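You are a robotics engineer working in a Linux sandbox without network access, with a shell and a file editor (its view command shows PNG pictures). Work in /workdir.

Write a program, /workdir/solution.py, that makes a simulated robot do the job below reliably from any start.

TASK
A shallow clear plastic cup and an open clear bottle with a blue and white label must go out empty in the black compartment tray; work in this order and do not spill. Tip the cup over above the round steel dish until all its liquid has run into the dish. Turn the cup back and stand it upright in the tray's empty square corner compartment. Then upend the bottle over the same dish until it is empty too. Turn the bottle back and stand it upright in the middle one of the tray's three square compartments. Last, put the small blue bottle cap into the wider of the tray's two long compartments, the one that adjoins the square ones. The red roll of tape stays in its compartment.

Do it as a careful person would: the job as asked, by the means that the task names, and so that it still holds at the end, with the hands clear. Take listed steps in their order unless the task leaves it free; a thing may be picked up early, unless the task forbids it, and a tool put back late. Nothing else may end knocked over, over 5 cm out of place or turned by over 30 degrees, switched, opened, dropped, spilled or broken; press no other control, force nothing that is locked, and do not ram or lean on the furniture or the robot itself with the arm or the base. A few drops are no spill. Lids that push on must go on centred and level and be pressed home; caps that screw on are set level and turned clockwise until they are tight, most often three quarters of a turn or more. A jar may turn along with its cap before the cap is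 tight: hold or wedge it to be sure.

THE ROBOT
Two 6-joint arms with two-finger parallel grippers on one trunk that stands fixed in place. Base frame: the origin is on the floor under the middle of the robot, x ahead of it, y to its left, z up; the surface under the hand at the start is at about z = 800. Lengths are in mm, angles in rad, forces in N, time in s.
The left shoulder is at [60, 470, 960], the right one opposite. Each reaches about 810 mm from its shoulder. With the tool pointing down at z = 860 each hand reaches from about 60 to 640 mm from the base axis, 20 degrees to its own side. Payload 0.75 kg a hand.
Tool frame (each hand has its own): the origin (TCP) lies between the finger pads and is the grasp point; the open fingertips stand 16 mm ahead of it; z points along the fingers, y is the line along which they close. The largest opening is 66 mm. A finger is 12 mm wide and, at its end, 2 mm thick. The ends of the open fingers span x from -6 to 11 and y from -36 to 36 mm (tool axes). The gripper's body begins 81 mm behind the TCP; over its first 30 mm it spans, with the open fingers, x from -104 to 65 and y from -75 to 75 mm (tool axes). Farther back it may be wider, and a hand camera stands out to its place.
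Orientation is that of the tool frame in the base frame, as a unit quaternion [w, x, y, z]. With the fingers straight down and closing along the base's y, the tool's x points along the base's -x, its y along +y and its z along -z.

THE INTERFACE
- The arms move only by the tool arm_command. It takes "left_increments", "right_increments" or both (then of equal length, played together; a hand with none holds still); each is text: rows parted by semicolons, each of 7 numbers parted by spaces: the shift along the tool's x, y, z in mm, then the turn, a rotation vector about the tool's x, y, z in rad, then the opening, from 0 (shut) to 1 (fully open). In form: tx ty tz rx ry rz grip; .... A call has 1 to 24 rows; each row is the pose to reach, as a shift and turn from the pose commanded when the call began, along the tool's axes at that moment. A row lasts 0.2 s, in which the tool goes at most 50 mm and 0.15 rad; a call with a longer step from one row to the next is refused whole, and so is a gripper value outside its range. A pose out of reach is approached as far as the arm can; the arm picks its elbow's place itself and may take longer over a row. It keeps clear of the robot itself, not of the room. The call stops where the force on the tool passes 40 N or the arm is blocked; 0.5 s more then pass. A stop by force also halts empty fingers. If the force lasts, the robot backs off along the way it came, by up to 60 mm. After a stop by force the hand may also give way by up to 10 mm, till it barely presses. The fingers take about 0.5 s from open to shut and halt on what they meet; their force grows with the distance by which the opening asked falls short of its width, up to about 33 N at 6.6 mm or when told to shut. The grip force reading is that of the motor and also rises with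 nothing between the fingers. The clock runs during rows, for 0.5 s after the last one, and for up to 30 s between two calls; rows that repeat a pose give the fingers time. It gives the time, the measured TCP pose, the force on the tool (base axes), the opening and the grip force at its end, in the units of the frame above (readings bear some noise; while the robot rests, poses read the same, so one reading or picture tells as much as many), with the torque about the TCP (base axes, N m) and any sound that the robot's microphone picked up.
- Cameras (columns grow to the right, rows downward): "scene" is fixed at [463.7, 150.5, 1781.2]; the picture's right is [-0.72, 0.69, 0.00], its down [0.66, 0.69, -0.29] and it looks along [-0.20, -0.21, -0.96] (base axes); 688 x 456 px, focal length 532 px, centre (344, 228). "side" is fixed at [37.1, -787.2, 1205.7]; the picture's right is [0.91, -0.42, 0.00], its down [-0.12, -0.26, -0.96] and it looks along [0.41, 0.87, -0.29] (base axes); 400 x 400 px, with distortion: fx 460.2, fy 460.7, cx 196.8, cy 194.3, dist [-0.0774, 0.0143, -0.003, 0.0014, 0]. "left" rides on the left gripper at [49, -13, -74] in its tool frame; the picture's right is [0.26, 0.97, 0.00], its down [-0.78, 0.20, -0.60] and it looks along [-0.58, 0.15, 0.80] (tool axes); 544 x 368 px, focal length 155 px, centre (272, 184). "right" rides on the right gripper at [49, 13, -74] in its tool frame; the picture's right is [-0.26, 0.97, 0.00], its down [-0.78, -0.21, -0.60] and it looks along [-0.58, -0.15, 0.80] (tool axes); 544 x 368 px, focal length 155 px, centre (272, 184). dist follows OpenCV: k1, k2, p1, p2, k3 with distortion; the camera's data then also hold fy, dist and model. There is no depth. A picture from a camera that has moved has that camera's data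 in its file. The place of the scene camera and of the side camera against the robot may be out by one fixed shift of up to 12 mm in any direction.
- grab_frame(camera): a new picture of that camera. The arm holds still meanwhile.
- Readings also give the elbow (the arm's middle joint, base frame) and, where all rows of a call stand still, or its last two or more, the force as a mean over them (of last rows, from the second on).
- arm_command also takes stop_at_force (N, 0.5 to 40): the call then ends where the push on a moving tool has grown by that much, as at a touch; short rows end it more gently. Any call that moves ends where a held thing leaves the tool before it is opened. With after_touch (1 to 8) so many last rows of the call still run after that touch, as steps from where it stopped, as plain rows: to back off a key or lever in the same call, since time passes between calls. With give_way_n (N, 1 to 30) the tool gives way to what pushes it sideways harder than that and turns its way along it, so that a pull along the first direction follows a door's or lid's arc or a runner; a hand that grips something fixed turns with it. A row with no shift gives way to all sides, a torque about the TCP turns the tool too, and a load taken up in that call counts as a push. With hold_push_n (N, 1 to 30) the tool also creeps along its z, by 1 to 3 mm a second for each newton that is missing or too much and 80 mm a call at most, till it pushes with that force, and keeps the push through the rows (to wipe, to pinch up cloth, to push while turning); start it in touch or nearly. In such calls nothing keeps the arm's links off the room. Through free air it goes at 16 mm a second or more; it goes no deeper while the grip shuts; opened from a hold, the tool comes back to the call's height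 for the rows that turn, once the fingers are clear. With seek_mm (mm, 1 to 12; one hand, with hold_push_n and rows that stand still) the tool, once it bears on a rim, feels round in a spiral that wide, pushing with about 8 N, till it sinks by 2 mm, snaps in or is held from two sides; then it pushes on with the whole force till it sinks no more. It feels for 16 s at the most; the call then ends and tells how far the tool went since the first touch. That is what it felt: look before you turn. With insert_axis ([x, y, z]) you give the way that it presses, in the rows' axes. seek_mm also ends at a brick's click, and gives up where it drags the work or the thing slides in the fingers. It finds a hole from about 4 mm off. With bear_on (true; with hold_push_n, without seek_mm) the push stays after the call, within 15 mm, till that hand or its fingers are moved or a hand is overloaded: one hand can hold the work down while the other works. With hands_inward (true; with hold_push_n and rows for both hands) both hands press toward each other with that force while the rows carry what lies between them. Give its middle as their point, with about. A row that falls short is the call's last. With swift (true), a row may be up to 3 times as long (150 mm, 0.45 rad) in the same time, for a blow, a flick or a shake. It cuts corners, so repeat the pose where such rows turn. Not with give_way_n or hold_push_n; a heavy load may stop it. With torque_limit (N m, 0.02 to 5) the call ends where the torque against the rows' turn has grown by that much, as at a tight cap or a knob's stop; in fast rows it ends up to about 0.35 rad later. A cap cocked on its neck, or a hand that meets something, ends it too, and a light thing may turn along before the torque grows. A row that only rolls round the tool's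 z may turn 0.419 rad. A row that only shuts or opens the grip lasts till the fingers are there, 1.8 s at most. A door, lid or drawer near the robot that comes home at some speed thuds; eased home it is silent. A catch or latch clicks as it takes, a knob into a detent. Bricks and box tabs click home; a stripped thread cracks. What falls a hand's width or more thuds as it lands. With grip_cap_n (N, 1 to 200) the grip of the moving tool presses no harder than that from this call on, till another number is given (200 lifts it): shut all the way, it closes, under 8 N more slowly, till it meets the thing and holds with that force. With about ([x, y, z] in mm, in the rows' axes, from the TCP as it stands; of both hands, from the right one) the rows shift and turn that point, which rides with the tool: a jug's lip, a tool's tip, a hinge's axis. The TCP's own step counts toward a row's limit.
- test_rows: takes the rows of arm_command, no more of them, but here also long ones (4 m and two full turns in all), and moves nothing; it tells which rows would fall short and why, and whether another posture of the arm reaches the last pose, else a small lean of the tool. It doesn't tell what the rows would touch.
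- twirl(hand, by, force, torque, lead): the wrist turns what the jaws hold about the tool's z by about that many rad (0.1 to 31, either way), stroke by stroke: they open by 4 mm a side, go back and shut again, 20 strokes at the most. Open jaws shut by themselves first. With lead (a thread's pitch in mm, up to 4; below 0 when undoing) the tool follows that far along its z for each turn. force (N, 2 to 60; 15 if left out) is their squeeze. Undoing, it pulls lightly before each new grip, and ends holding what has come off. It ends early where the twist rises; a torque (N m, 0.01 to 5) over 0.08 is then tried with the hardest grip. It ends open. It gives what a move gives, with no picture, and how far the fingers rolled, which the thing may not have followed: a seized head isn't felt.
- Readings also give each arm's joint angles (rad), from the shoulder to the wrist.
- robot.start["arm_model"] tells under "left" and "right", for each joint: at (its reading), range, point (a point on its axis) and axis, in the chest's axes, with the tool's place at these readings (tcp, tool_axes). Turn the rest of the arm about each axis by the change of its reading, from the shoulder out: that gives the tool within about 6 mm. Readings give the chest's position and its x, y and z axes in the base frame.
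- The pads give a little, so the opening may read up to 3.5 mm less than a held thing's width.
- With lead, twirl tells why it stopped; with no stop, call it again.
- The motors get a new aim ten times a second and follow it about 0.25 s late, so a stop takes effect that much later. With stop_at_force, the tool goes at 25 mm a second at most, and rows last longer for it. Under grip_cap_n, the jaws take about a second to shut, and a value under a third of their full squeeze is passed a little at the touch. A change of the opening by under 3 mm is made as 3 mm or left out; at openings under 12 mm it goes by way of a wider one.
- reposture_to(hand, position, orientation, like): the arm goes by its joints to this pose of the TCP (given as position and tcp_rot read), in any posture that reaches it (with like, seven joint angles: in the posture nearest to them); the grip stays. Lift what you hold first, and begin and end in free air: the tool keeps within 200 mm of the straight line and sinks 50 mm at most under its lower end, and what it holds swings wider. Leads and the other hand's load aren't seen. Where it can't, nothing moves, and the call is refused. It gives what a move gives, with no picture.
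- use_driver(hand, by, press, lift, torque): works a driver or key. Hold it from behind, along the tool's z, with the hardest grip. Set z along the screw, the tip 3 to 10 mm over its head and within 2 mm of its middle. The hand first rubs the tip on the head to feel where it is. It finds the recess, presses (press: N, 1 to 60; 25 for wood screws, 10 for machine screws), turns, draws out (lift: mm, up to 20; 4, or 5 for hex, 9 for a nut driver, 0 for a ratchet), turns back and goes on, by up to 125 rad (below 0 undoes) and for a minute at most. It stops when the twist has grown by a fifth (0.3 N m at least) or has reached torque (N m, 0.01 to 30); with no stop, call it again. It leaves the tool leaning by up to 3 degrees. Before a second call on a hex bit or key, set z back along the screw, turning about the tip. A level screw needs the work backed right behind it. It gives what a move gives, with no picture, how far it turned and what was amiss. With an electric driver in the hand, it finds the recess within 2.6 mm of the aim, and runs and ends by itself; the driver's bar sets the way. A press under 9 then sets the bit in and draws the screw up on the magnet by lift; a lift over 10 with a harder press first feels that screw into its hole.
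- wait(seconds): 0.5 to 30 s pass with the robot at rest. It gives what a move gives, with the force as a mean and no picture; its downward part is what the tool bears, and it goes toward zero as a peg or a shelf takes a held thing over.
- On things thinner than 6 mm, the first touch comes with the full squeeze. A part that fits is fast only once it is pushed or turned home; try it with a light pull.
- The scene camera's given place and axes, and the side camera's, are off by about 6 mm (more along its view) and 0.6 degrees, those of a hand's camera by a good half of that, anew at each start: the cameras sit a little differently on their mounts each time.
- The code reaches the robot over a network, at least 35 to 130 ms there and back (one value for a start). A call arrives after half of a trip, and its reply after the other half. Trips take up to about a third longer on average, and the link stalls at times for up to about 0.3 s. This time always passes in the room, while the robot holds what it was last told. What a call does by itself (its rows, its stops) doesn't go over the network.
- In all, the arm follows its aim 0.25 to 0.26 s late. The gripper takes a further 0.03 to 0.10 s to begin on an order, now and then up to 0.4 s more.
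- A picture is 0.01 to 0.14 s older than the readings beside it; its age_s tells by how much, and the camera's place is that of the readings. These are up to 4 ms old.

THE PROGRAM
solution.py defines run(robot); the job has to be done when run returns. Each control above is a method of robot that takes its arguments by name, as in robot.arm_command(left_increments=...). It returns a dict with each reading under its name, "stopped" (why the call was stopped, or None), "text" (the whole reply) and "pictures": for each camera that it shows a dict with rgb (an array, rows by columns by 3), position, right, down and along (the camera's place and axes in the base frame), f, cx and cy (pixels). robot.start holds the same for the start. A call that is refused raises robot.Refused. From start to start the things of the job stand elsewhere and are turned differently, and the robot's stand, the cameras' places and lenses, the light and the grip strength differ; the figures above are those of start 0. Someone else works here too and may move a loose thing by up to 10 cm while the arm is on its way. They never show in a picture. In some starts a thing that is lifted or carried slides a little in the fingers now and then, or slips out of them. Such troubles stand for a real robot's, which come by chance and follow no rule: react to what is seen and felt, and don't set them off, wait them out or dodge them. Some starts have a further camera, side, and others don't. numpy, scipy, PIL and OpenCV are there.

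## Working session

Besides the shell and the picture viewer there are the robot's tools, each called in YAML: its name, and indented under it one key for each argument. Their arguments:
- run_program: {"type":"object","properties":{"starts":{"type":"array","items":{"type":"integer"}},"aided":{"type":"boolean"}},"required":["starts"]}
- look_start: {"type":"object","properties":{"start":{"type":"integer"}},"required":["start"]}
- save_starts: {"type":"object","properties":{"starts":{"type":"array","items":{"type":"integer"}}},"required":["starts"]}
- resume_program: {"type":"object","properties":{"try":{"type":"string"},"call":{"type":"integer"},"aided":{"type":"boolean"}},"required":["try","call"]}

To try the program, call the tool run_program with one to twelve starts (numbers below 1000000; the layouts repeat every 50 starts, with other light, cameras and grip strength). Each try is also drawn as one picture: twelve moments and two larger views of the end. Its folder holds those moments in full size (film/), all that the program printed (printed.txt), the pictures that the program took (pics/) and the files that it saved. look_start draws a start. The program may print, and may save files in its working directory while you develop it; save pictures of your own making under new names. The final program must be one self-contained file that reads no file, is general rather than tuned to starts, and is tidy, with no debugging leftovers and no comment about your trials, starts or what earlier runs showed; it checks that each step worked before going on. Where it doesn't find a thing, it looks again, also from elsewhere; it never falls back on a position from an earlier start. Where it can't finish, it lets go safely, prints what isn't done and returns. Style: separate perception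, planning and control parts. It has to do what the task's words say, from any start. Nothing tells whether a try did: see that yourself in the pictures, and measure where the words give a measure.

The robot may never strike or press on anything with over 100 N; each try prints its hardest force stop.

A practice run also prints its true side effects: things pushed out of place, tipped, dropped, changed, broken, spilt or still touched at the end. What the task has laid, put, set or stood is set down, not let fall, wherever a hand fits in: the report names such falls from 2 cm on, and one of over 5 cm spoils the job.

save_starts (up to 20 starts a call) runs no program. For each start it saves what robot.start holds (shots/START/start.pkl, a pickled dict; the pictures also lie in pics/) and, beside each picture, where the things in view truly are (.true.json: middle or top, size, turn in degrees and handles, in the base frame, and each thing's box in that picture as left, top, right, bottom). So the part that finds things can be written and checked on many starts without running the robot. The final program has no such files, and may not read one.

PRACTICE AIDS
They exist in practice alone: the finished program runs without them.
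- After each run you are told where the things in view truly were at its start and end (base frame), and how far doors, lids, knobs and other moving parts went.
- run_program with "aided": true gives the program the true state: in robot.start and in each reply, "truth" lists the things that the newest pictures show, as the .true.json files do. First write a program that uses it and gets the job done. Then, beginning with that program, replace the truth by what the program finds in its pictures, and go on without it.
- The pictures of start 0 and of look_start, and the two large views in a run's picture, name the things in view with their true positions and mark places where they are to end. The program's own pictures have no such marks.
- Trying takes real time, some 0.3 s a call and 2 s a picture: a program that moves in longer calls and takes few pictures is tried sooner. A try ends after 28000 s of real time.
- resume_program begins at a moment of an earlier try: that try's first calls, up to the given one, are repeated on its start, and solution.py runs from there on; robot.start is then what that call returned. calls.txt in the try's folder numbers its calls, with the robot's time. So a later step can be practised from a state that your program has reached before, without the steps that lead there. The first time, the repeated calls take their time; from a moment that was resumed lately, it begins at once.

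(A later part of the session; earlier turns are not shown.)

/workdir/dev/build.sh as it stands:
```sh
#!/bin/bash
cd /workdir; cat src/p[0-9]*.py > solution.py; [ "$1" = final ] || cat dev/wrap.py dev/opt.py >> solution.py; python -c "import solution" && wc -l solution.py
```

```bash
cd /workdir; cat src/p7_control.py src/p8_job.py
```

```text
# ======================================================================================
# Control
# ======================================================================================

class Arm:
    """Moves one arm along true joint angles, making up for its offsets, its sag and its friction."""

    SAG = np.array([0, 4.1, 1.4, 15, 9, 0]) * 1e-3          # rad per N m
    DRAG = np.array([3, 0, 0, 2, 3.5, 3.5]) * 1e-3          # rad
    LOAD_DRAG = np.array([0, 3.1, 2.0, 0, 0, 0]) * 1e-3     # rad per N m
    NEAR_ENOUGH = np.array([1, 1, 1.5, 4, 3, 5]) * 1e-3     # rad

    def __init__(self, robot, estimate, hand):
        self.robot, self.estimate, self.hand = robot, estimate, hand
        self.gap, self.trims = FULL_GAP, np.zeros((3, 6))
        # Rows count from the commanded pose, which no reading gives. While adrift, it is known only roughly.
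        self.command, self.adrift = self.holding_pose(), True

    @property
    def joints(self):
        return self.estimate.true_joints(self.hand)

    @property
    def tool(self):
        return self.estimate.frame(self.hand)

    @property
    def width(self):
        return self.estimate.gaps[self.hand]

    def call(self, control, command, **arguments):
        """Call one of the robot's controls, which leaves the arm commanded to this pose."""
        try:
            reply = control(**arguments)
        except self.robot.Refused as refusal:
            raise Trouble("the %s arm refused: %s" % (self.hand, refusal)) from refusal
        self.estimate.note(reply)
        self.command = command
        if reply["stopped"] or "out of reach" in reply["text"]:
            self.command, self.adrift = self.holding_pose(), True
            raise Trouble("the %s arm was stopped: %s" % (self.hand, reply["stopped"] or "out of reach"))

    def reposture(self, joints):
        """Let the robot find its own way through free air to a posture, which also fixes the commanded pose."""
        command = self.commands([joints])[0][0]
        tool = forward(self.hand, command)
        x, y, z, w = Rotation.from_matrix(tool[:3, :3]).as_quat().tolist()
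        self.call(self.robot.reposture_to, tool, hand=self.hand, position=tool[:3, 3].tolist(),
                  orientation=[w, x, y, z], like=np.insert(command, 2, 0).tolist())
        self.adrift = False

    def send(self, poses):
        """Command these poses, one to a row, with more rows where a step would be too long."""
        rows = [self.command]
        for aim in poses:
            distance, angle = apart(rows[-1], aim)
            rows += list(blend(rows[-1], aim, np.linspace(0, 1, 2 + int(max(distance / 48, angle / 0.14)))[1:]))
        for first in range(1, len(rows), 24):
            steps = inverse(self.command) @ np.array(rows[first:first + 24])
            numbers = np.c_[steps[:, :3, 3], turn_vector(steps[:, :3, :3]), np.full(len(steps), self.gap / FULL_GAP)]
            text = "; ".join(" ".join("%.5f" % number for number in row) for row in numbers)
            self.call(self.robot.arm_command, rows[first + len(steps) - 1], **{self.hand + "_increments": text})

    def paced(self, path, speed):
        """The joint angles for each row along a path, with a gentle start and end."""
        tools = forward(self.hand, path)
        distances, angles = apart(tools[1:], tools[:-1])
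        rows = np.max([distances / 30, angles / 0.1, np.abs(np.diff(path, axis=0)).max(1) / 0.12], 0) / speed
        marks = np.r_[0, np.cumsum(rows + 1e-6)]
        shares = np.linspace(0, 1, 3 + int(1.3 * marks[-1]))[1:]
        shares = shares - 0.5 * np.sin(2 * np.pi * shares) / (2 * np.pi)
        return np.stack([np.interp(shares * marks[-1], marks, column) for column in path.T], 1)

    def commands(self, aims):
        """The angles to command for these true joint angles, and the way in which each joint moves last."""
        commands, reached = [], self.joints
        for aim in aims:
            ways = np.where(np.abs(aim - reached) > self.NEAR_ENOUGH, np.sign(aim - reached), 0).astype(int)
            reached = np.where(ways != 0, aim, reached)
            loads = joint_loads(self.hand, aim)
            lead = ways * (self.DRAG + self.LOAD_DRAG * np.abs(loads)) - self.SAG * loads + self.trims[ways, range(6)]
            commands.append(aim - self.estimate.offsets(self.hand) + lead)
        return np.array(commands), ways

    def holding_pose(self):
        """The commanded pose that holds the arm where it is."""
        return forward(self.hand, self.commands([self.joints])[0][0])

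    def follow(self, path, speed=1.0, touching=False):
        """Go along a path of joint angles. Unless something is touched, learn from how far short it falls."""
        commands, ways = self.commands(self.paced(np.array([self.joints, *path]), speed))
        self.send(forward(self.hand, np.r_[commands, commands[-1:]]))
        miss = reach(self.hand, forward(self.hand, path[-1]), self.joints) - self.joints
        if np.abs(miss).max() > 0.15:
            raise Trouble("the %s arm didn't get to its aim" % self.hand)
        if not touching:
            self.trims[ways, range(6)] = np.clip(self.trims[ways, range(6)] + 0.6 * miss * (ways != 0), -0.01, 0.01)

    def go(self, tool, speed=0.4, tolerance=1.6, touching=False):
        """Go straight to a tool pose, and correct until it is reached."""
        for _ in range(1 if touching else 4):
            self.follow(straight_path(self.hand, self.joints, tool)[1:], speed, touching)
            distance, angle = apart(self.tool, tool)
            if distance < tolerance and angle < 0.02 * tolerance:
                break

    def rest(self, seconds=0.2):
        """Hold still, with the joints' friction unloaded."""
        self.send([self.holding_pose()] * round(seconds / 0.2))

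    def jaws(self, gap):
        self.gap = gap
        self.rest(1.4)


# ======================================================================================
# The job
# ======================================================================================

ORDER = ("cup", "bottle", "cap")
ATTEMPTS = 10
GRIP_WIDTHS = {"cup": (1.0, 9.0), "bottle": (44.0, 58.0), "cap": (19.0, 31.0)}
MOST_SLIDES = {"cup": 5.0, "bottle": 8.0, "cap": 5.0}


class Job:
    def __init__(self, robot):
        self.eyes = Eyes(robot)
        self.estimate = self.eyes.estimate
        self.arms = {hand: Arm(robot, self.estimate, hand) for hand in HANDS}
        self.arm, self.grip = None, None    # the working arm and its grip
        self.origin = None                  # where it took what it holds: the thing's pose, and its joint angles
        self.way_out = None                 # while its fingers are among things, the way to draw them out
        self.spots = np.zeros((0, 3))       # bare places on the bench
        self.failures = []                  # hands and grips with which something went wrong
        self.troubled, self.seated, self.done = False, False, set()

    def obstacles(self, arm):
        return Obstacles(self.estimate, arm.hand, self.arms[other_hand(arm.hand)].joints)

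    def held(self, name):
        """The pose of the held thing in the tool frame."""
        return self.estimate.relative(name, self.arm.hand)

    def tips(self, arm):
        name = self.estimate.held_by(arm.hand)
        return tip_balls(max(arm.gap, arm.width), name, self.held(name) if name else None)

    def holds(self, name):
        low, high = GRIP_WIDTHS[name]
        return self.arm.gap == 0 and low < self.arm.width < high

    def has_slid(self, name):
        """Whether the held thing has slid so far that it had better be taken anew."""
        now, taken = inverse(self.held(name)), inverse(self.grip.thing)
        slid = now[2, 3] - taken[2, 3] > MOST_SLIDES[name] or apart(now, taken)[1] > 0.25
        return slid and len(self.failures) < 4

    def check_hold(self, name):
        if not self.holds(name):
            raise Trouble("the %s isn't in the fingers" % name)

    def travel(self, arm, joints):
        """Go through free air to a posture, with any held thing upright."""
        if arm.adrift:
            with contextlib.suppress(Trouble):
                arm.reposture(arm.joints)
        name = self.estimate.held_by(arm.hand)
        axis = self.held(name)[:3, 2] if name else None
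        path = plan_transit(self.obstacles(arm), arm.joints, joints, self.tips(arm), axis)
        self.way_out = None
        arm.follow(path[1:], 0.7 if name in self.eyes.full else 1.0)
        if name:
            self.check_hold(name)

    def unseen(self, names, twice=False):
        """Those of the things that neither the hand's camera nor the one above shows where they should be."""
        missing, lost = set(names), set(self.eyes.lost)
        for camera in ("scene", self.arm.hand) if twice else (self.arm.hand, "scene"):
            if missing or twice:
                missing -= self.eyes.look(camera, names if twice else missing)
        if self.eyes.lost - lost:
            raise Trouble("the %s has been moved" % " and the ".join(self.eyes.lost - lost))
        return missing

    def confirm(self, *names, twice=False):
        """Make sure that these things are where they are thought to be, if need be from a step back."""
        arm, joints = self.arm, self.arm.joints
        missing = self.unseen(names, twice)
        if not missing:
            return
        note("aside", *missing)
        if self.way_out is None:
            self.travel(arm, aside_posture(self.obstacles(arm), joints, self.tips(arm)))
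        else:
            arm.go(shifted(arm.tool, 35 * self.way_out), tolerance=5)
        missing = self.unseen(missing)
        if missing:
            self.eyes.lost |= {name for name in missing if self.estimate.stands(name)}
            raise Trouble("the %s isn't where it was" % " and the ".join(missing))
        if self.way_out is None:
            self.travel(arm, joints)

    def survey(self, needed):
        """Find all things from above, and the needed ones from elsewhere if that fails."""
        picture = self.eyes.picture("scene")
        missing = set(needed) - self.eyes.fit(picture, THINGS, search=True)
        self.spots = bare_spots(self.estimate, picture)
        for arm in self.arms.values():
            if missing and not self.estimate.held_by(arm.hand):
                note("lookout", arm.hand, *missing)
                self.eyes.look(arm.hand)
                for posture in LOOKOUTS:
                    if missing:
                        self.travel(arm, posture)
                        missing -= self.eyes.look(arm.hand, missing, search=True)
                self.travel(arm, PARK)
        if missing:
            raise Trouble("the %s isn't to be seen" % " and the ".join(missing))

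    def approach(self, name, hand, grip):
        """Bring a hand to a thing, and correct its aim at each station."""
        estimate, arm = self.estimate, self.arms[hand]
        self.arm, self.grip = arm, grip
        note("errand", name, hand, np.degrees(np.arcsin(-grip.thing[2, 2])))
        self.eyes.look(hand)
        plan = plan_pick(self.obstacles(arm), name, estimate.frame(name), grip)
        if np.isinf(plan.cost):
            raise Trouble("the %s hand can't get at the %s" % (hand, name))
        spin = inverse(estimate.frame(name)) @ plan.tool[-1] @ grip.thing

        def aim(station):
            return estimate.frame(name) @ spin @ pose(station) @ inverse(grip.thing)

        self.travel(arm, plan.joints[0])
        self.confirm(name, twice=True)
        arm.jaws(grip.gap)
        self.way_out = unit(plan.tool[1, :3, 3] - plan.tool[-1, :3, 3])
        for station in grip.approach[1:]:
            arm.go(aim(station))
            self.confirm(name)
        arm.go(aim(grip.approach[-1]))

    def pick(self, name):
        eyes = self.eyes
        hand, grip = choose_grip(self.estimate, name, eyes.tape_end, name in eyes.full, self.spots, self.failures)
        self.approach(name, hand, grip)
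        arm = self.arm
        arm.jaws(0)
        note("gripped", name, arm.width)
        self.check_hold(name)
        foot = self.estimate.frame(name)[:3, 3]
        eyes.take(name, hand, grip.thing)
        eyes.look(hand, [name])
        self.origin, self.way_out = (pose(foot, self.estimate.frame(name)[:3, :3]), arm.joints), Z
        arm.go(shifted(arm.tool, 30 * Z), tolerance=5)
        self.check_hold(name)
        self.confirm(name)

    def pour(self, name):
        """Empty the held thing into the dish. False if that can't be done as it is held."""
        estimate, arm = self.estimate, self.arm
        for _ in range(4):
            thing, dish = self.held(name), estimate.frame("dish")[:3, 3]
            plan = plan_pour(self.obstacles(arm), name, dish, thing)
            if np.isinf(plan.cost) or self.has_slid(name):
                return False
            self.travel(arm, plan.joints[0])
            self.confirm(name, "dish", twice=True)
            slide, twist = apart(thing, self.held(name))
            if slide < 4 and twist < 0.08 and np.linalg.norm(dish - estimate.frame("dish")[:3, 3]) < 4:
                break
        else:
            raise Trouble("the %s can't be lined up with the dish" % name)
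        tilts = tilt(plan.tool @ thing)
        first = max(np.argmax(tilts > POURS[name].runs_from), 1)
        speeds = np.where((tilts > POURS[name].runs_from) & (tilts < POURS[name].runs_to), POUR_SPEEDS[name], 0.8)
        note("pour", name, plan.cost, np.degrees(tilts[-1]))
        try:
            arm.follow(plan.joints[:first], 0.8)
            arm.follow(plan.joints[first:], speeds[first:])
            arm.rest(3)
            self.eyes.look(arm.hand, [name])
            note("tilt", np.degrees(tilt(estimate.frame(name))))
            if self.holds(name) and tilt(estimate.frame(name)) > FULL_TILTS[name].min() - 0.15:
                self.eyes.full.discard(name)
        finally:
            arm.follow(plan.joints[np.abs(plan.joints - arm.joints).sum(1).argmin()::-1], 0.8)
        self.check_hold(name)
        if name in self.eyes.full:
            raise Trouble("the %s wasn't tipped far enough" % name)
        self.confirm(name)
        return True

    def place(self, name, base, goals):
        """Set the held thing down on the tray or the bench, at one of goals(thing). False if none can be reached."""
        estimate, arm, watched = self.estimate, self.arm, {name, base} - {"bench"}
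        for _ in range(3):
            thing, before = self.held(name), estimate.frame(base)
            plan = plan_place(self.obstacles(arm), name, *goals(thing), thing)
            if np.isinf(plan.cost):
                return False
            goal = inverse(before) @ plan.tool[-1] @ thing
            self.travel(arm, plan.joints[0])
            self.confirm(*watched, twice=True)
            if np.all(np.less(apart(thing, self.held(name)), (4, 0.12))):
                break

        def aim(up):
            return shifted(estimate.frame(base) @ goal, up * Z) @ inverse(self.held(name))

        note("goal", name, goal[:3, 3])
        self.way_out = Z
        for height in (42, 22):
            arm.go(aim(max(height - goal[2, 3], 7)))
            self.check_hold(name)
            self.confirm(*watched, twice=height > 30)
        arm.go(aim(0), touching=name == "bottle" or goal[2, 3] < 7)
        self.eyes.look(arm.hand, [name])
        place = estimate.relative(name, base)
        note("release", name, place[:3, 3] - goal[:3, 3], np.degrees(tilt(place) - tilt(goal)))
        if (place[2, 3] > goal[2, 3] + 7 or tilt(place) > tilt(goal) + 0.15) and len(self.failures) < 4:
            raise Trouble("the %s has caught on something" % name)
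        self.release(name)
        return True

    def seat_cup(self):
        """The cup is a tight fit and may catch on the tray's walls: press it lightly onto the floor."""
        self.approach("cup", *choose_press(self.estimate, self.failures))
        arm = self.arm
        depth = PRESS_FROM + self.estimate.relative("cup", "tray")[2, 3] - TRAY_FLOOR + PRESS_BEYOND
        arm.go(shifted(arm.tool, -depth * Z), touching=True)
        snap(arm.hand)
        self.seated = True
        self.eyes.set_down("cup", 2)
        self.withdraw()

    def put_back(self, name):
        """Set the held thing down where it was taken from."""
        arm, (frame, joints) = self.arm, self.origin
        tool = frame @ inverse(self.held(name))
        self.failures.append((arm.hand, self.grip.name))
        if apart(arm.tool, tool)[0] > 35:
            self.travel(arm, reach(arm.hand, shifted(tool, 30 * Z), joints))
        self.way_out = Z
        arm.go(tool, touching=True)
        self.release(name)

    def release(self, name):
        self.way_out = self.estimate.frame(name)[:3, :3] @ unit(self.grip.approach[1])
        self.eyes.set_down(name, 3)
        self.seated = self.seated and name != "cup"
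        self.arm.jaws(RELEASE_GAPS[name])
        self.withdraw()

    def withdraw(self):
        """Back the empty hand out the way it came, and park it."""
        arm = self.arm
        if self.way_out is not None:
            arm.go(shifted(arm.tool, 65 * self.way_out), tolerance=8)
            self.eyes.look(arm.hand)
        self.travel(arm, PARK)
        arm.jaws(FULL_GAP)
        self.arm = None

    def recover(self):
        """After a trouble, get the working arm out of the way, with whatever it still holds."""
        estimate, arm = self.estimate, self.arm
        name = estimate.held_by(arm.hand)
        self.failures.append((arm.hand, self.grip.name))
        arm.rest()
        if name and not self.holds(name):
            self.eyes.set_down(name, 15)
        self.eyes.look("scene", THINGS, search=True)
        if estimate.held_by(arm.hand):
            arm.go(shifted(arm.tool, 40 * Z), tolerance=8)
            self.travel(arm, waiting_posture(arm.hand, self.held(name)))
        else:
            if arm.gap == 0:
                arm.jaws(self.grip.gap)
            self.way_out = Z if self.way_out is None else self.way_out
            self.withdraw()

    def deliver(self, name):
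        """Empty the held thing and set it in the tray, or else set it where it can be taken anew."""
        estimate, tape_end = self.estimate, self.eyes.tape_end
        if name not in self.eyes.full or self.pour(name):
            if self.place(name, "tray", lambda thing: tray_goals(name, estimate.frame("tray"), tape_end, thing)):
                return
        if not self.has_slid(name):
            goals = bench_goals(stopovers(estimate, name, tape_end, self.spots))
            if self.place(name, "bench", lambda thing: goals):
                return
        note("putback", name)
        self.put_back(name)

    def attempt(self, name):
        """Carry on with a thing from wherever it is now. True once it is seen in its place."""
        estimate, eyes = self.estimate, self.eyes
        full, held = name in eyes.full, estimate.is_held(name)
        self.survey(["tray"] + ["dish"] * full + [name] * (not held))
        if not held:
            if in_compartment(name, estimate.relative(name, "tray"), eyes.tape_end) and not full:
                if name != "cup" or self.seated:
                    return True
                self.seat_cup()
                return False
            self.pick(name)
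            if self.has_slid(name):
                note("slid", name)
                self.put_back(name)
                return False
        self.deliver(name)
        return False

    def put_away(self, name):
        self.done.discard(name)
        self.failures.clear()
        for _ in range(ATTEMPTS):
            try:
                if self.troubled and self.arm:
                    self.recover()
                self.troubled = False
                if self.attempt(name):
                    self.done.add(name)
                    return True
            except Trouble as trouble:
                print("%s: %s" % (name, trouble))
                note("TROUBLE", trouble)
                self.troubled = True
        return False

    def give_up(self):
        """Set down what is still held, and get the hand clear."""
        for _ in range(3):
            try:
                if self.arm:
                    self.recover()
                if self.arm:
                    self.put_back(self.estimate.held_by(self.arm.hand))
            except Trouble as trouble:
                print(trouble)

    def run(self):
        for hand in HANDS[::-1]:
            try:
                self.arms[hand].reposture(PARK)
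            except Trouble:
                self.arms[hand].follow([PARK])
        # The second round finds each thing in its place, or mends what a later step has upset.
        if not all(self.put_away(name) for name in 2 * ORDER):
            self.give_up()

    def report(self):
        left = ["empty the " + name for name in ORDER if name in self.eyes.full]
        left += ["put the %s in its compartment" % name for name in ORDER if name not in self.done]
        print("Not done: %s." % "; ".join(left) if left else "Done.")


def run(robot):
    job = Job(robot)
    try:
        job.run()
    except Trouble as trouble:
        print(trouble)
    job.report()
```

```bash
cd /workdir; cat src/p4_find.py src/p5_eyes.py; cat dev/ph.py
```

```text
# ======================================================================================
# Perception: finding things anywhere on the bench
# ======================================================================================

WORK_AREA = np.array([[170.0, -450], [690, 560]])
Sighting = namedtuple("Sighting", "frame quality")


def template(name, eye, full=False):
    """The edges of a thing that stands on the bench, with those of its liquid."""
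    edges = EDGES[name](eye)
    if full:
        level = POOLS[name][1] * Z
        edges = edges + [edge._replace(points=edge.points + level) for edge in EDGES[name + " pool"](eye - level)]
    return [edge for edge in edges if len(edge.points)]


def template_scores(picture, edges, views, blur):
    """Mean strength of the edges at each of these poses in the camera's frame."""
    total, count = 0, 0
    for edge in edges:
        pixels, normals, scales = picture.trace(edge, views)
        strengths = picture.strength(edge.cue, pixels, normals, scales, blur) * picture.holds(pixels)
        total = total + np.clip(strengths, -0.5, 1).sum(-1)
        count = count + picture.may_show(edge.cue, pixels, normals, blur).sum(-1)
    return total / np.maximum(count, 20)


def tone_scores(picture, name, views):
    """The share of the thing's telling colours that shows at each of these poses."""
    shares = np.ones(len(views))
    for level, channel, low, high in TONES.get(name, ()):
        values = picture.sample(channel, picture.pixels(apply(views, ring(*level, None).points)), 0.7)
        shares *= np.minimum(1.1 * np.mean((values > low) & (values < high), -1), 1) ** 2
    return shares


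def square_grid(half, step):
    line = np.arange(-half + step / 2, half, step)
    return np.stack(np.meshgrid(line, line, [0]), -1).reshape(-1, 3)


def sightings(estimate, picture, name, full=False, height=0.0, count=4):
    """The places on the bench that look most like a round thing, the best first."""
    camera = estimate.relative(picture.camera + " camera", "bench")
    view, found = inverse(camera), []

    def best_near(centre, half, step, blur):
        places = centre + square_grid(half, step)
        views = view @ pose(places)
        scores = template_scores(picture, template(name, camera[:3, 3] - centre, full), views, blur)
        scores *= tone_scores(picture, name, views)
        return Sighting(pose(places[scores.argmax()]), scores.max())

    for x, y in itertools.product(*(np.arange(low + 24, high + 24, 48) for low, high in WORK_AREA.T)):
        centre = apply(view, np.array([[x, y, height]]))[0]
        if centre[2] > 30 and picture.holds(picture.pixels(centre), -30):
            found.append(best_near(np.array([x, y, height]), 24, 4, 1.2))
    found.sort(key=lambda sighting: -sighting.quality)
    found = [best_near(sighting.frame[:3, 3], 4, 0.8, 0.7) for sighting in found[:count]]
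    return sorted(found, key=lambda sighting: -sighting.quality)


def tray_sighting(estimate, picture):
    """The tray, found by swinging it round the roll of tape, and the end of it that holds the tape."""
    camera = estimate.relative(picture.camera + " camera", "bench")
    best, best_end = Sighting(None, -1), 0
    for tape, end in itertools.product(sightings(estimate, picture, "tape", height=TRAY_FLOOR, count=2), (-1, 1)):
        for heading in np.arange(0, 2 * np.pi, 0.2):
            swings = pose(tape.frame[:3, 3] - TRAY_FLOOR * Z, about(Z, heading + np.linspace(0, 0.18, 10)))
            frames = swings @ pose([-SQUARES_X, -end * SQUARE_PITCH, 0])
            edges = template("tray", (inverse(frames[5]) @ camera)[:3, 3])
            scores = (template_scores(picture, edges, inverse(camera) @ frames, 1.5) + tape.quality) / 2
            if scores.max() > best.quality:
                best, best_end = Sighting(frames[scores.argmax()], scores.max()), end
    return best, best_end


def bare_spots(estimate, picture, radius=45):
    """Places (base frame) round which the picture shows nothing but the bench's pale top."""
    spots = np.array([[x, y, 0] for x, y in itertools.product(*(np.arange(*span, 20) for span in WORK_AREA.T))])
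    disc = np.array([point for point in square_grid(radius, 4) if np.linalg.norm(point) < radius])
    pixels = picture.pixels(apply(estimate.relative("bench", picture.camera + " camera"), spots[:, None] + disc))
    light = picture.sample(LIGHT, pixels, 1.0)
    bare = picture.holds(pixels).all(1) & (light.min(1) > np.maximum(0.55, 0.7 * light.max(1)))
    return apply(estimate.frame("bench"), spots[bare])


# ======================================================================================
# Perception: looking
# ======================================================================================

THINGS = ("tray", "cup", "bottle", "cap", "dish")
# A thing is found at this quality; it is seen where at least this share of so many edge points fits.
Proof = namedtuple("Proof", "quality share count")
PROOFS = {"tray": Proof(0.6, 0.6, 12), "cup": Proof(0.55, 0.55, 15), "bottle": Proof(0.53, 0.38, 20),
          "cap": Proof(0.6, 0.55, 6), "dish": Proof(0.58, 0.5, 12)}


# A fit, the things that it proves, those that don't show as they should, and of these the ones that are plainly gone.
Fit = namedtuple("Fit", "match seen amiss gone")


class Eyes:
    """Takes pictures and keeps the estimate up to date with them."""

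    def __init__(self, robot):
        self.robot, self.estimate = robot, Estimate(robot.start)
        self.tape_end = 0               # which end of the tray holds the tape
        self.full = set(POOLS)          # the things that hold liquid
        self.lost = set(THINGS)         # those to be searched for
        self.calibrated = set()         # the hands whose cameras have been set right

    def picture(self, camera):
        """A new picture. A hand's camera is first set right by the open fingers that it shows."""
        estimate = self.estimate
        picture = Picture(camera, self.robot.grab_frame(camera=camera)["pictures"][camera])
        estimate.age_play()
        for name in THINGS:
            if estimate.stands(name) or name == estimate.held_by(camera):
                self.allow_move(name, 1)
        if camera in HANDS and camera not in self.calibrated and self.fingers_free(camera):
            match = Matcher(estimate, picture, [camera]).match()
            if match.shares[camera] > 0.8:
                estimate.adopt(match)
                self.calibrated.add(camera)
        return picture

    def fingers_free(self, hand):
        return self.estimate.gaps[hand] > 25 and not self.estimate.held_by(hand)

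    def allow_move(self, name, amount):
        """The thing may have been pushed, or have slid in the fingers."""
        parent = self.estimate.parents.get(name)
        if parent == "grip":
            self.estimate.loosen("grip", np.sqrt(amount) * np.array([1.2, 0.3, 1, 0.015, 0.04, 0]))
        elif parent:
            settle = np.array([0.15, 0.007, 0.007]) * (parent == "tray" and name != "cap")
            self.estimate.loosen(name, amount * np.array([0.25, 0.25, *settle, 0.001 * (name == "tray")]))

    def put(self, name, frame, spread=15):
        """Note that a thing stands at about this pose in the bench's frame, on the bench or in the tray."""
        estimate = self.estimate
        in_tray = estimate.relative("bench", "tray") @ frame if name != "tray" and estimate.stands("tray") else None
        if in_tray is not None and np.all(np.abs(in_tray[:2, 3]) < TRAY[:2]):
            settle = np.array([3, 0.08, 0.08, 0]) * (name != "cap")
            estimate.attach(name, "tray", pose([*in_tray[:2, 3], TRAY_FLOOR]), [spread, spread, *settle])
        else:
            estimate.attach(name, "bench", frame, [spread, spread, 0.3, 0, 0, 0.03 * (name == "tray")])
        if name == "tray":
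            estimate.attach("tape", name, pose([SQUARES_X, self.tape_end * SQUARE_PITCH, TRAY_FLOOR]), [2, 2, 0, 0, 0, 0])
        if name in POOLS and name in self.full:
            estimate.attach(name + " pool", name, pose(POOLS[name][1] * Z), [0, 0, 2.5, 0, 0, 0])

    def set_down(self, name, spread):
        """Note that the thing has come to stand about under where it was last seen, and may have pushed the tray."""
        self.put(name, pose(self.estimate.relative(name, "bench")[:3, 3] * [1, 1, 0]), spread)
        self.allow_move("tray", 8)

    def take(self, name, hand, thing):
        """Note that a hand holds the thing, at about this pose in the tool frame. Its spin doesn't matter."""
        grip = pose(rotation=thing[:3, :3])
        self.estimate.attach("grip", hand, grip, [2.5, 1, 2, 0.05, 0.05, 0])
        self.estimate.attach(name, "grip", inverse(grip) @ thing, np.zeros(6))
        self.estimate.forget(name + " pool")
        self.lost.discard(name)

    def search(self, picture, name):
        """Look for a thing all over the bench, and note its place if it is found."""
        if name == "tray":
            sighting, end = tray_sighting(self.estimate, picture)
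        else:
            found = sightings(self.estimate, picture, name, name in self.full)
            sighting, end = found[0] if found else Sighting(None, 0), self.tape_end
        note("search", name, picture.camera, sighting.quality, sighting.frame[:2, 3] if sighting.quality > 0 else "")
        if sighting.quality > PROOFS[name].quality:
            self.tape_end = end
            self.put(name, sighting.frame)

    def match(self, picture, things=THINGS):
        names = [name for name in EDGES if PART_OF.get(name, name) in things and name in self.estimate.bases]
        if picture.camera in self.calibrated and self.fingers_free(picture.camera):
            names.append(picture.camera)
        match = Matcher(self.estimate, picture, names).match()
        amiss = {name for name in things if match.shares.get(name, 1) < PROOFS[name].share}
        in_view = {name for name in things if match.counts.get(name, 0) >= PROOFS[name].count}
        gone = {name for name in amiss if match.counts[name] >= 20 and match.shares[name] < 0.3}
        return Fit(match, in_view - amiss, amiss, gone)

    def refit(self, picture, fit, name, search):
        """The fit with one thing tried nearby, or with `search` anywhere, if it then shows."""
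        estimate, before = self.estimate, self.estimate.snapshot()
        if search:
            self.search(picture, name)
        elif estimate.stands(name):
            self.allow_move(name, 25)
        elif picture.camera in HANDS:
            estimate.loosen("grip", [6, 1.5, 12 if name == "bottle" else 5, 0.075, 0.2, 0])
        elif fit.match.counts[name] >= 25:
            # The hand's camera tells how a thing is held; a good view from above tells where the hand is.
            estimate.loosen(estimate.parents["grip"], 0.7 * estimate.OFFSET_SPREAD)
        refit = self.match(picture)
        note("retry", name, fit.match.shares.get(name, 0), refit.match.shares.get(name, 0))
        if name in refit.seen:
            if picture.camera == "scene" and not search: note("loosened", name, fit.match.shares[name], refit.match.shares[name])
            return refit
        estimate.restore(before)
        return fit

    def fit(self, picture, wanted=(), search=False):
        """Fit the estimate to the things that the picture shows, and tell which those are.

        Wanted things that don't show where they should are tried nearby, and with `search` anywhere.
        A standing thing that is gone from the picture taken from above counts as lost.
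        """
        estimate, fit, above = self.estimate, self.match(picture), picture.camera == "scene"
        for name in THINGS:
            if name in fit.amiss and (name in wanted or above and name in fit.gone - self.lost):
                fit = self.refit(picture, fit, name, search=False)
            if search and name in wanted and name in (fit.amiss | self.lost) - fit.seen and not estimate.is_held(name):
                fit = self.refit(picture, fit, name, search=True)
        self.lost = self.lost - fit.seen | {name for name in fit.gone if above and estimate.stands(name)}
        if fit.amiss:
            note("amiss", *["%s %.2f/%d" % (name, fit.match.shares[name], fit.match.counts[name]) for name in fit.amiss])
            fit = self.match(picture, set(THINGS) - fit.amiss)
        estimate.adopt(fit.match)
        logged(self, picture, fit.match)
        return fit.seen

    def look(self, camera, wanted=(), search=False):
        return self.fit(self.picture(camera), wanted, search)
"""replan logged pours; lip heights and true clearance to the dish"""
import os
from lg import *
from multiprocessing import Pool
def cases():
    if os.path.exists('pours.pkl'): return pickle.load(open('pours.pkl','rb'))
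    out=[]
    for f in sorted(glob.glob('/workdir/runs/01[1-6]_*/log.pkl')):
        L=pickle.load(open(f,'rb'))
        for i,d in enumerate(L):
            if d['call']=='note' and d['text'].startswith('pour '):
                p=[x for x in L[:i] if 'post' in x]
                if p: out.append((f.split('/')[-2],d['text'].split()[1],p[-1]['post']))
    pickle.dump(out,open('pours.pkl','wb')); return out
def surf(prof):
    zs=np.linspace(prof[0,1],prof[-1,1],12 if prof[-1,1]<50 else 50)
    return np.concatenate([ring(np.interp(z,prof[:,1],prof[:,0]),z,None,72).points for z in zs])
S={'cup':surf(np.r_[CUP,[[40.2,33]]]),'bottle':surf(BOTTLE)}
WALL=np.r_[np.linspace([33.8,6],[43,33.3],15),[[45,33.3]]]
def one(c):
    run,name,post=c; e=est(post); hand=e.parents['grip']; thing=e.relative(name,hand); dish=e.frame('dish')[:3,3]
    try: p=plan_pour(Obstacles(e,hand),name,dish,thing)
    except Exception as x: return run,name,None
    if np.isinf(p.cost): return run,name,None
    J=np.concatenate([np.linspace(a,b,5)[:-1] for a,b in zip(p.joints,p.joints[1:])]+[p.joints[-1:]]); T=forward(hand,J)
    r,h=POURS[name].mouth; H=T@thing; up=H[:,:3,2]; t=tilt(H); ah=unit(up*[1,1,0])
    lip=H[:,:3,3]+h*up+r*(up[:,2:]*ah-np.sin(t)[:,None]*Z)-dish
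    P=apply(H,S[name])-dish; rz=np.stack([np.hypot(P[...,0],P[...,1]),P[...,2]],-1)
    cl=np.linalg.norm(rz[...,None,:]-WALL,axis=-1).min((1,2))
    A=(45,60,75,90) if name=='cup' else (90,100,110,125)
    return run,name,np.r_[[lip[np.argmax(np.degrees(t)>a),2] for a in A],lip[-1,2],cl.min(),np.degrees(t[cl.argmin()]),np.degrees(t[-1]),p.cost]
if __name__=='__main__':
    R=Pool(2).map(one,cases())
    for n in('cup','bottle'):
        v=np.array([r[2] for r in R if r[1]==n and r[2] is not None]); print(n,len(v),'none',sum(r[1]==n and r[2] is None for r in R),'lip x4, end lip, clearance, at tilt, end tilt, cost')
        for q in (0,10,50,90,100): print('  ',q,np.percentile(v,q,axis=0).round(1))
    for r in R:
        if r[1]=='cup' and r[2] is not None and (r[2][:3].max()>56 or r[2][5]<8): print(r[0],r[2].round(1))
```

```bash
cd /workdir; export OMP_NUM_THREADS=1 OPENBLAS_NUM_THREADS=1; dev/build.sh; cat dev/tl.py; cat dev/tl2.py; cat src/p1_kin.py
```

```text
1863 solution.py
from lg import *
def in_tray(T,k):
    tr=pose([*T['tray']['centre'][:2],800],about(Z,np.radians(T['tray']['yaw']+90))); return ','.join('%d'%round(v) for v in apply(inverse(tr),np.array([T[k]['centre']]))[0])+'t%d'%T[k]['tilt']
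def track(L,a=0,b=9999):
    last={}; out=[]; T={}; held=None; rel=None
    for i,d in enumerate(L):
        if not a<=i<=b: continue
        if d['call']=='note':
            w=d['text'].split()
            if w[0]=='errand': out.append(f"|{i} {w[1]} {w[2][0]}{float(w[3]):.0f}")
            elif w[0]=='pour': out.append(f"p{w[2]}/{float(w[3]):.0f}")
            elif w[0]=='gripped': held=w[1]
            elif w[0] not in ('amiss','search','retry','tilt','goal','release'): out.append(f"<{i} {d['text'][:70]}>")
        if d.get('stopped'): out.append(f"<{i} STOP {d['stopped'][:100]}>")
        T.update(tru(d))
        if held and d['call']=='arm_command':
            txt=[v for k,v in d['kw'].items() if 'incre' in k][0]
            if float(txt.split()[-1])>0: out.append(f"let@{i} {rel}"); last.pop(held,None); wait=held; held=None
            elif held in T and 'tray' in T: rel=in_tray(T,held)
        for k,t in tru(d).items():
            c=np.array(t['centre'])
            if k!=held:
                if k in last and np.abs(c-last[k]).max()>=(2 if k=='tray' else 5 if k=='dish' else 12): out.append(f"<{i} MOVED {k}{(c-last[k]).astype(int)}t{t.get('tilt')}>"); last[k]=c
                last.setdefault(k,c)
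    print(' '.join(out),'|| END',*[in_tray(T,k) for k in ('cup','bottle','cap')])
if __name__=='__main__':
    for r in sorted(glob.glob(f'/workdir/runs/{sys.argv[1]}*/log.pkl')): print(r.split('/')[-2][4:],end=' '); track(pickle.load(open(r,'rb')))
"""events of unaided runs, with the end state from the program's own estimate"""
from lg import *
for r in sorted(glob.glob(f'/workdir/runs/{sys.argv[1]}*/log.pkl')):
    L=pickle.load(open(r,'rb')); out=[]; last={}
    for i,d in enumerate(L):
        if d['call']=='note':
            w=d['text'].split()
            if w[0]=='errand': out.append(f"|{i} {w[1]} {w[2][0]}{float(w[3]):.0f}")
            elif w[0]=='pour': out.append(f"p{float(w[2]):.1f}/{float(w[3]):.0f}")
            elif w[0] not in ('amiss','search','retry','tilt','goal','gripped','release'): out.append(f"<{i} {d['text'][:60]}>")
            elif w[0]=='retry' and i>20 and w[3]!='None' and float(w[3])>float(w[2])+.1: out.append(f"<{i} {d['text']}>")
        if d.get('stopped'): out.append(f"<{i} STOP {d['stopped'][:100]}>")
        if 'post' in d: e=est(d['post'])
    print(r.split('/')[-2][9:],*out,'END',*[','.join('%d'%round(v) for v in e.relative(k,'tray')[:3,3])+'t%.0f'%np.degrees(tilt(e.frame(k))) for k in ('cup','bottle','cap') if k in e.bases])
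"""Empty a cup and a bottle into the steel dish, stand both in the parts tray, and add the cap.

Parts: geometry and kinematics, perception, planning, control, the job.
Lengths are in mm, angles in rad. Poses are 4 x 4 matrices; most functions also take stacks of them.
"""
import contextlib
import copy
import itertools
from collections import namedtuple

import cv2
import numpy as np
from scipy.spatial.transform import Rotation

# ======================================================================================
# Geometry and kinematics
# ======================================================================================

X, Y, Z = np.eye(3)


class Trouble(Exception):
    """A step didn't work, or can't be planned."""


def unit(v):
    return v / np.maximum(np.linalg.norm(v, axis=-1, keepdims=True), 1e-9)


def turn(vector):
    """Rotation matrices of rotation vectors."""
    v = np.asarray(vector, float)
    angle = np.linalg.norm(v, axis=-1)[..., None, None]
    x, y, z = np.moveaxis(unit(v), -1, 0)
    cross = np.stack([0 * x, -z, y, z, 0 * x, -x, -y, x, 0 * x], -1).reshape(v.shape[:-1] + (3, 3))
    return np.eye(3) + np.sin(angle) * cross + (1 - np.cos(angle)) * cross @ cross


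def about(axis, angle):
    return turn(np.asarray(angle, float)[..., None] * axis)


def turn_vector(rotation):
    return Rotation.from_matrix(rotation).as_rotvec()


def pose(position=(0, 0, 0), rotation=np.eye(3)):
    position = np.asarray(position, float)
    result = np.zeros(np.broadcast_shapes(position.shape[:-1], rotation.shape[:-2]) + (4, 4))
    result[..., :3, :3], result[..., :3, 3], result[..., 3, 3] = rotation, position, 1
    return result


def inverse(frame):
    rotation = np.swapaxes(frame[..., :3, :3], -1, -2)
    return pose(-(rotation @ frame[..., :3, 3:])[..., 0], rotation)


def nudge(six):
    """The pose of a shift and a rotation vector."""
    return pose(six[..., :3], turn(six[..., 3:]))


def apply(frame, points):
    """Points (n x 3) of a frame in its parent's axes."""
    return points @ np.swapaxes(frame[..., :3, :3], -1, -2) + frame[..., None, :3, 3]


def shifted(frame, shift):
    return pose(frame[..., :3, 3] + shift, frame[..., :3, :3])


def blend(a, b, shares):
    """Poses on the straight way from a to b."""
    shares = np.asarray(shares, float)[:, None]
    swing = turn_vector(b[:3, :3] @ a[:3, :3].T)
    return pose(a[:3, 3] + shares * (b[:3, 3] - a[:3, 3]), turn(shares * swing) @ a[:3, :3])


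def apart(a, b):
    """Distance and angle between poses."""
    trace = np.sum(a[..., :3, :3] * b[..., :3, :3], axis=(-1, -2))
    return (np.linalg.norm(a[..., :3, 3] - b[..., :3, 3], axis=-1),
            np.arccos(np.clip((trace - 1) / 2, -1, 1)))


def flat(angle):
    """Level unit vectors at these headings."""
    angle = np.asarray(angle, float)
    return np.stack([np.cos(angle), np.sin(angle), 0 * angle], -1)


def tilt(frame):
    return np.arccos(np.clip(frame[..., 2, 2], -1, 1))


HANDS = ("left", "right")
SHOULDER = {"left": np.array([60.0, 470, 960]), "right": np.array([60.0, -470, 960])}
MIRROR = {"left": -1, "right": 1}
UPPER_ARM, FOREARM, WRIST_TO_TCP = np.array([60.0, 0, 300]), 300.0, 199.7
LEVEL_TOOL = np.array([[0.0, 0, 1], [0, 1, 0], [-1, 0, 0]])
FULL_GAP = 66.0
BENCH_Z = 800.0
# The elbow stays bent: on a stretched arm the joints' friction reads as a force that stops the move.
JOINT_LOW = np.array([-0.9, -1.6, 0.8, -2.9, -1.72, -2.92])
JOINT_HIGH = np.array([1.9, 1.15, 2.85, 2.9, 2.08, 2.92])


def other_hand(hand):
    return HANDS[1 - HANDS.index(hand)]


def tool_axes(heading, pitch, roll=0.0):
    """Tool orientation: fingers along the heading, dipped by pitch; with no roll the camera is underneath."""
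    return about(Z, heading) @ about(Y, pitch) @ about(X, roll) @ LEVEL_TOOL


def heading_to(hand, point):
    way = np.asarray(point)[..., :2] - SHOULDER[hand][:2]
    return np.arctan2(way[..., 1], way[..., 0])


def arm_frames(hand, joints):
    """Frames of the upper arm, the forearm and the tool."""
    q, side = np.moveaxis(np.asarray(joints, float), -1, 0), MIRROR[hand]
    upper = about(Z, side * q[0]) @ about(Y, q[1])
    fore = upper @ about(Y, q[2] - np.pi / 2)
    wrist = fore @ about(X, side * q[3]) @ about(Y, q[4]) @ about(X, side * q[5])
    elbow = SHOULDER[hand] + upper @ UPPER_ARM
    tcp = elbow + FOREARM * fore[..., 0] + WRIST_TO_TCP * wrist[..., 0]
    return pose(SHOULDER[hand], upper), pose(elbow, fore), pose(tcp, wrist @ LEVEL_TOOL)


def forward(hand, joints):
    return arm_frames(hand, joints)[2]


def solve(hand, tool, near=np.zeros(6)):
    """Joint angles of tool poses, with the wrist posture nearest to `near`; NaN out of reach."""
    side, upper, offset = MIRROR[hand], np.linalg.norm(UPPER_ARM), np.arctan2(UPPER_ARM[0], UPPER_ARM[2])
    way = tool[..., :3, 3] - WRIST_TO_TCP * tool[..., :3, 2] - SHOULDER[hand]
    heading, out = np.arctan2(way[..., 1], way[..., 0]), np.hypot(way[..., 0], way[..., 1])
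    cosine = (out ** 2 + way[..., 2] ** 2 - upper ** 2 - FOREARM ** 2) / (2 * upper * FOREARM)
    bend = np.arccos(np.where(np.abs(cosine) <= 1, cosine, np.nan))
    lean = np.arctan2(out, way[..., 2]) - np.arctan2(FOREARM * np.sin(bend), upper + FOREARM * np.cos(bend))
    fore = about(Z, heading) @ about(Y, lean + bend - np.pi / 2)
    m = np.swapaxes(fore, -1, -2) @ tool[..., :3, :3] @ LEVEL_TOOL.T
    postures = [np.stack([side * heading, lean - offset, bend + offset,
                          side * np.arctan2(flip * m[..., 1, 0], -flip * m[..., 2, 0]),
                          flip * np.arccos(np.clip(m[..., 0, 0], -1, 1)),
                          side * np.arctan2(flip * m[..., 0, 1], flip * m[..., 0, 2])], -1) for flip in (1, -1)]
    first, second = (np.abs(q - near)[..., 3] + np.abs(q - near)[..., 4] for q in postures)
    return np.where((first <= second)[..., None], *postures)


def reach(hand, tool, joints):
    """Joint angles for a tool pose near that of `joints`. Where the wrist is straight, the heading gives way."""
    weights, seed = np.array([1, 1, 1, 150, 150, 40]), joints
    for _ in range(6):
        frames = forward(hand, joints + np.r_[np.zeros((1, 6)), 1e-4 * np.eye(6)])
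        misses = weights * np.c_[tool[:3, 3] - frames[:, :3, 3],
                                 turn_vector(tool[:3, :3] @ np.swapaxes(frames[:, :3, :3], 1, 2))]
        slopes = (misses[0] - misses[1:]) / 1e-4
        joints = joints + np.linalg.solve(slopes @ slopes.T + 25 * np.eye(6), slopes @ misses[0] + 25 * (seed - joints))
    return joints


def straight_path(hand, joints, tool):
    """Joint angles along the straight way of the tool to a pose."""
    begin, path = forward(hand, joints), [joints]
    distance, angle = apart(begin, tool)
    for step in blend(begin, tool, np.linspace(0, 1, 2 + int(distance / 15 + angle / 0.15))[1:]):
        path.append(reach(hand, step, path[-1]))


def in_range(joints, slack=0.0):
    return np.all((joints >= JOINT_LOW - slack) & (joints <= JOINT_HIGH + slack), axis=-1)


def joint_loads(hand, joints):
    """Torques (N m) that the arm's own weight puts on its joints."""
    def heights(q):
        upper, fore, tool = arm_frames(hand, q)
        return (0.8 * apply(upper, 0.7 * UPPER_ARM[None]) + 0.73 * apply(fore, 0.6 * FOREARM * X[None])
                + 0.72 * apply(tool, np.array([[-15.0, 0, -110]])))[..., 0, 2]
    return -9.81e-3 * (heights(joints + 1e-4 * np.eye(6)) - heights(joints)) / 1e-4


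def balls_along(start, end, radius, count):
    return np.c_[np.linspace(start, end, count), np.broadcast_to(radius, count)]


# The robot's shape as balls (x, y, z, radius) in the frames of its links.
UPPER_ARM_BALLS = np.r_[balls_along((0, 0, 0), (0, 0, 290), 42, 7), [[60, 0, 300, 50]]]
FOREARM_BALLS = balls_along((40, 0, 0), (300, 0, 0), 38, 8)
GRIPPER_BALLS = np.concatenate([
    balls_along((0, 0, -190), (0, 0, -125), 42, 3),
    *(balls_along((x, -58, -93), (x, 58, -93), 19, 6) for x in (-18, 10)),
    balls_along((-45, 0, -110), (-60, 0, -115), 20, 2),
    *(balls_along((x, -9, z), (x, 9, z), 19, 2) for x, z in ((-76, -108), (-94, -121))),
    [[53, 13, -79, 15], [53, -13, -79, 15], [36, 0, -88, 15]]])
FINGER_BALLS = np.array([[4, 1, 12, 5], [2, 4, 2, 7], [0, 8, -10, 10], [-1, 12, -25, 14],
                         [-2, 17, -43, 19], [-4, 18, -63, 21]], float)


def finger_points(gap):
    """Points along the edges of the fingers' ends."""
    tip = np.array([[x, y, 17.0] for x in (-3, 9.5) for y in (0, 3)])
    root = np.array([[x, y, -25.0] for x in (-17, 18) for y in (0, 29)])
    points = np.linspace(tip, root, 22).reshape(-1, 3) + gap / 2 * Y
    return np.r_[points, points * [1, -1, 1]]


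def moved_balls(frame, balls):
    centres = apply(frame, balls[:, :3])
    return np.concatenate([centres, np.broadcast_to(balls[:, 3:], centres.shape[:-1] + (1,))], -1)


def finger_balls(gap):
    return np.concatenate([(FINGER_BALLS + [0, gap / 2, 0, 0]) * [1, side, 1, 1] for side in (1, -1)])


def arm_balls(hand, joints):
    """Balls of the arm and the gripper's body, without the fingers."""
    links = zip(arm_frames(hand, joints), (UPPER_ARM_BALLS, FOREARM_BALLS, GRIPPER_BALLS))
    return np.concatenate([moved_balls(frame, balls) for frame, balls in links], -2)
```

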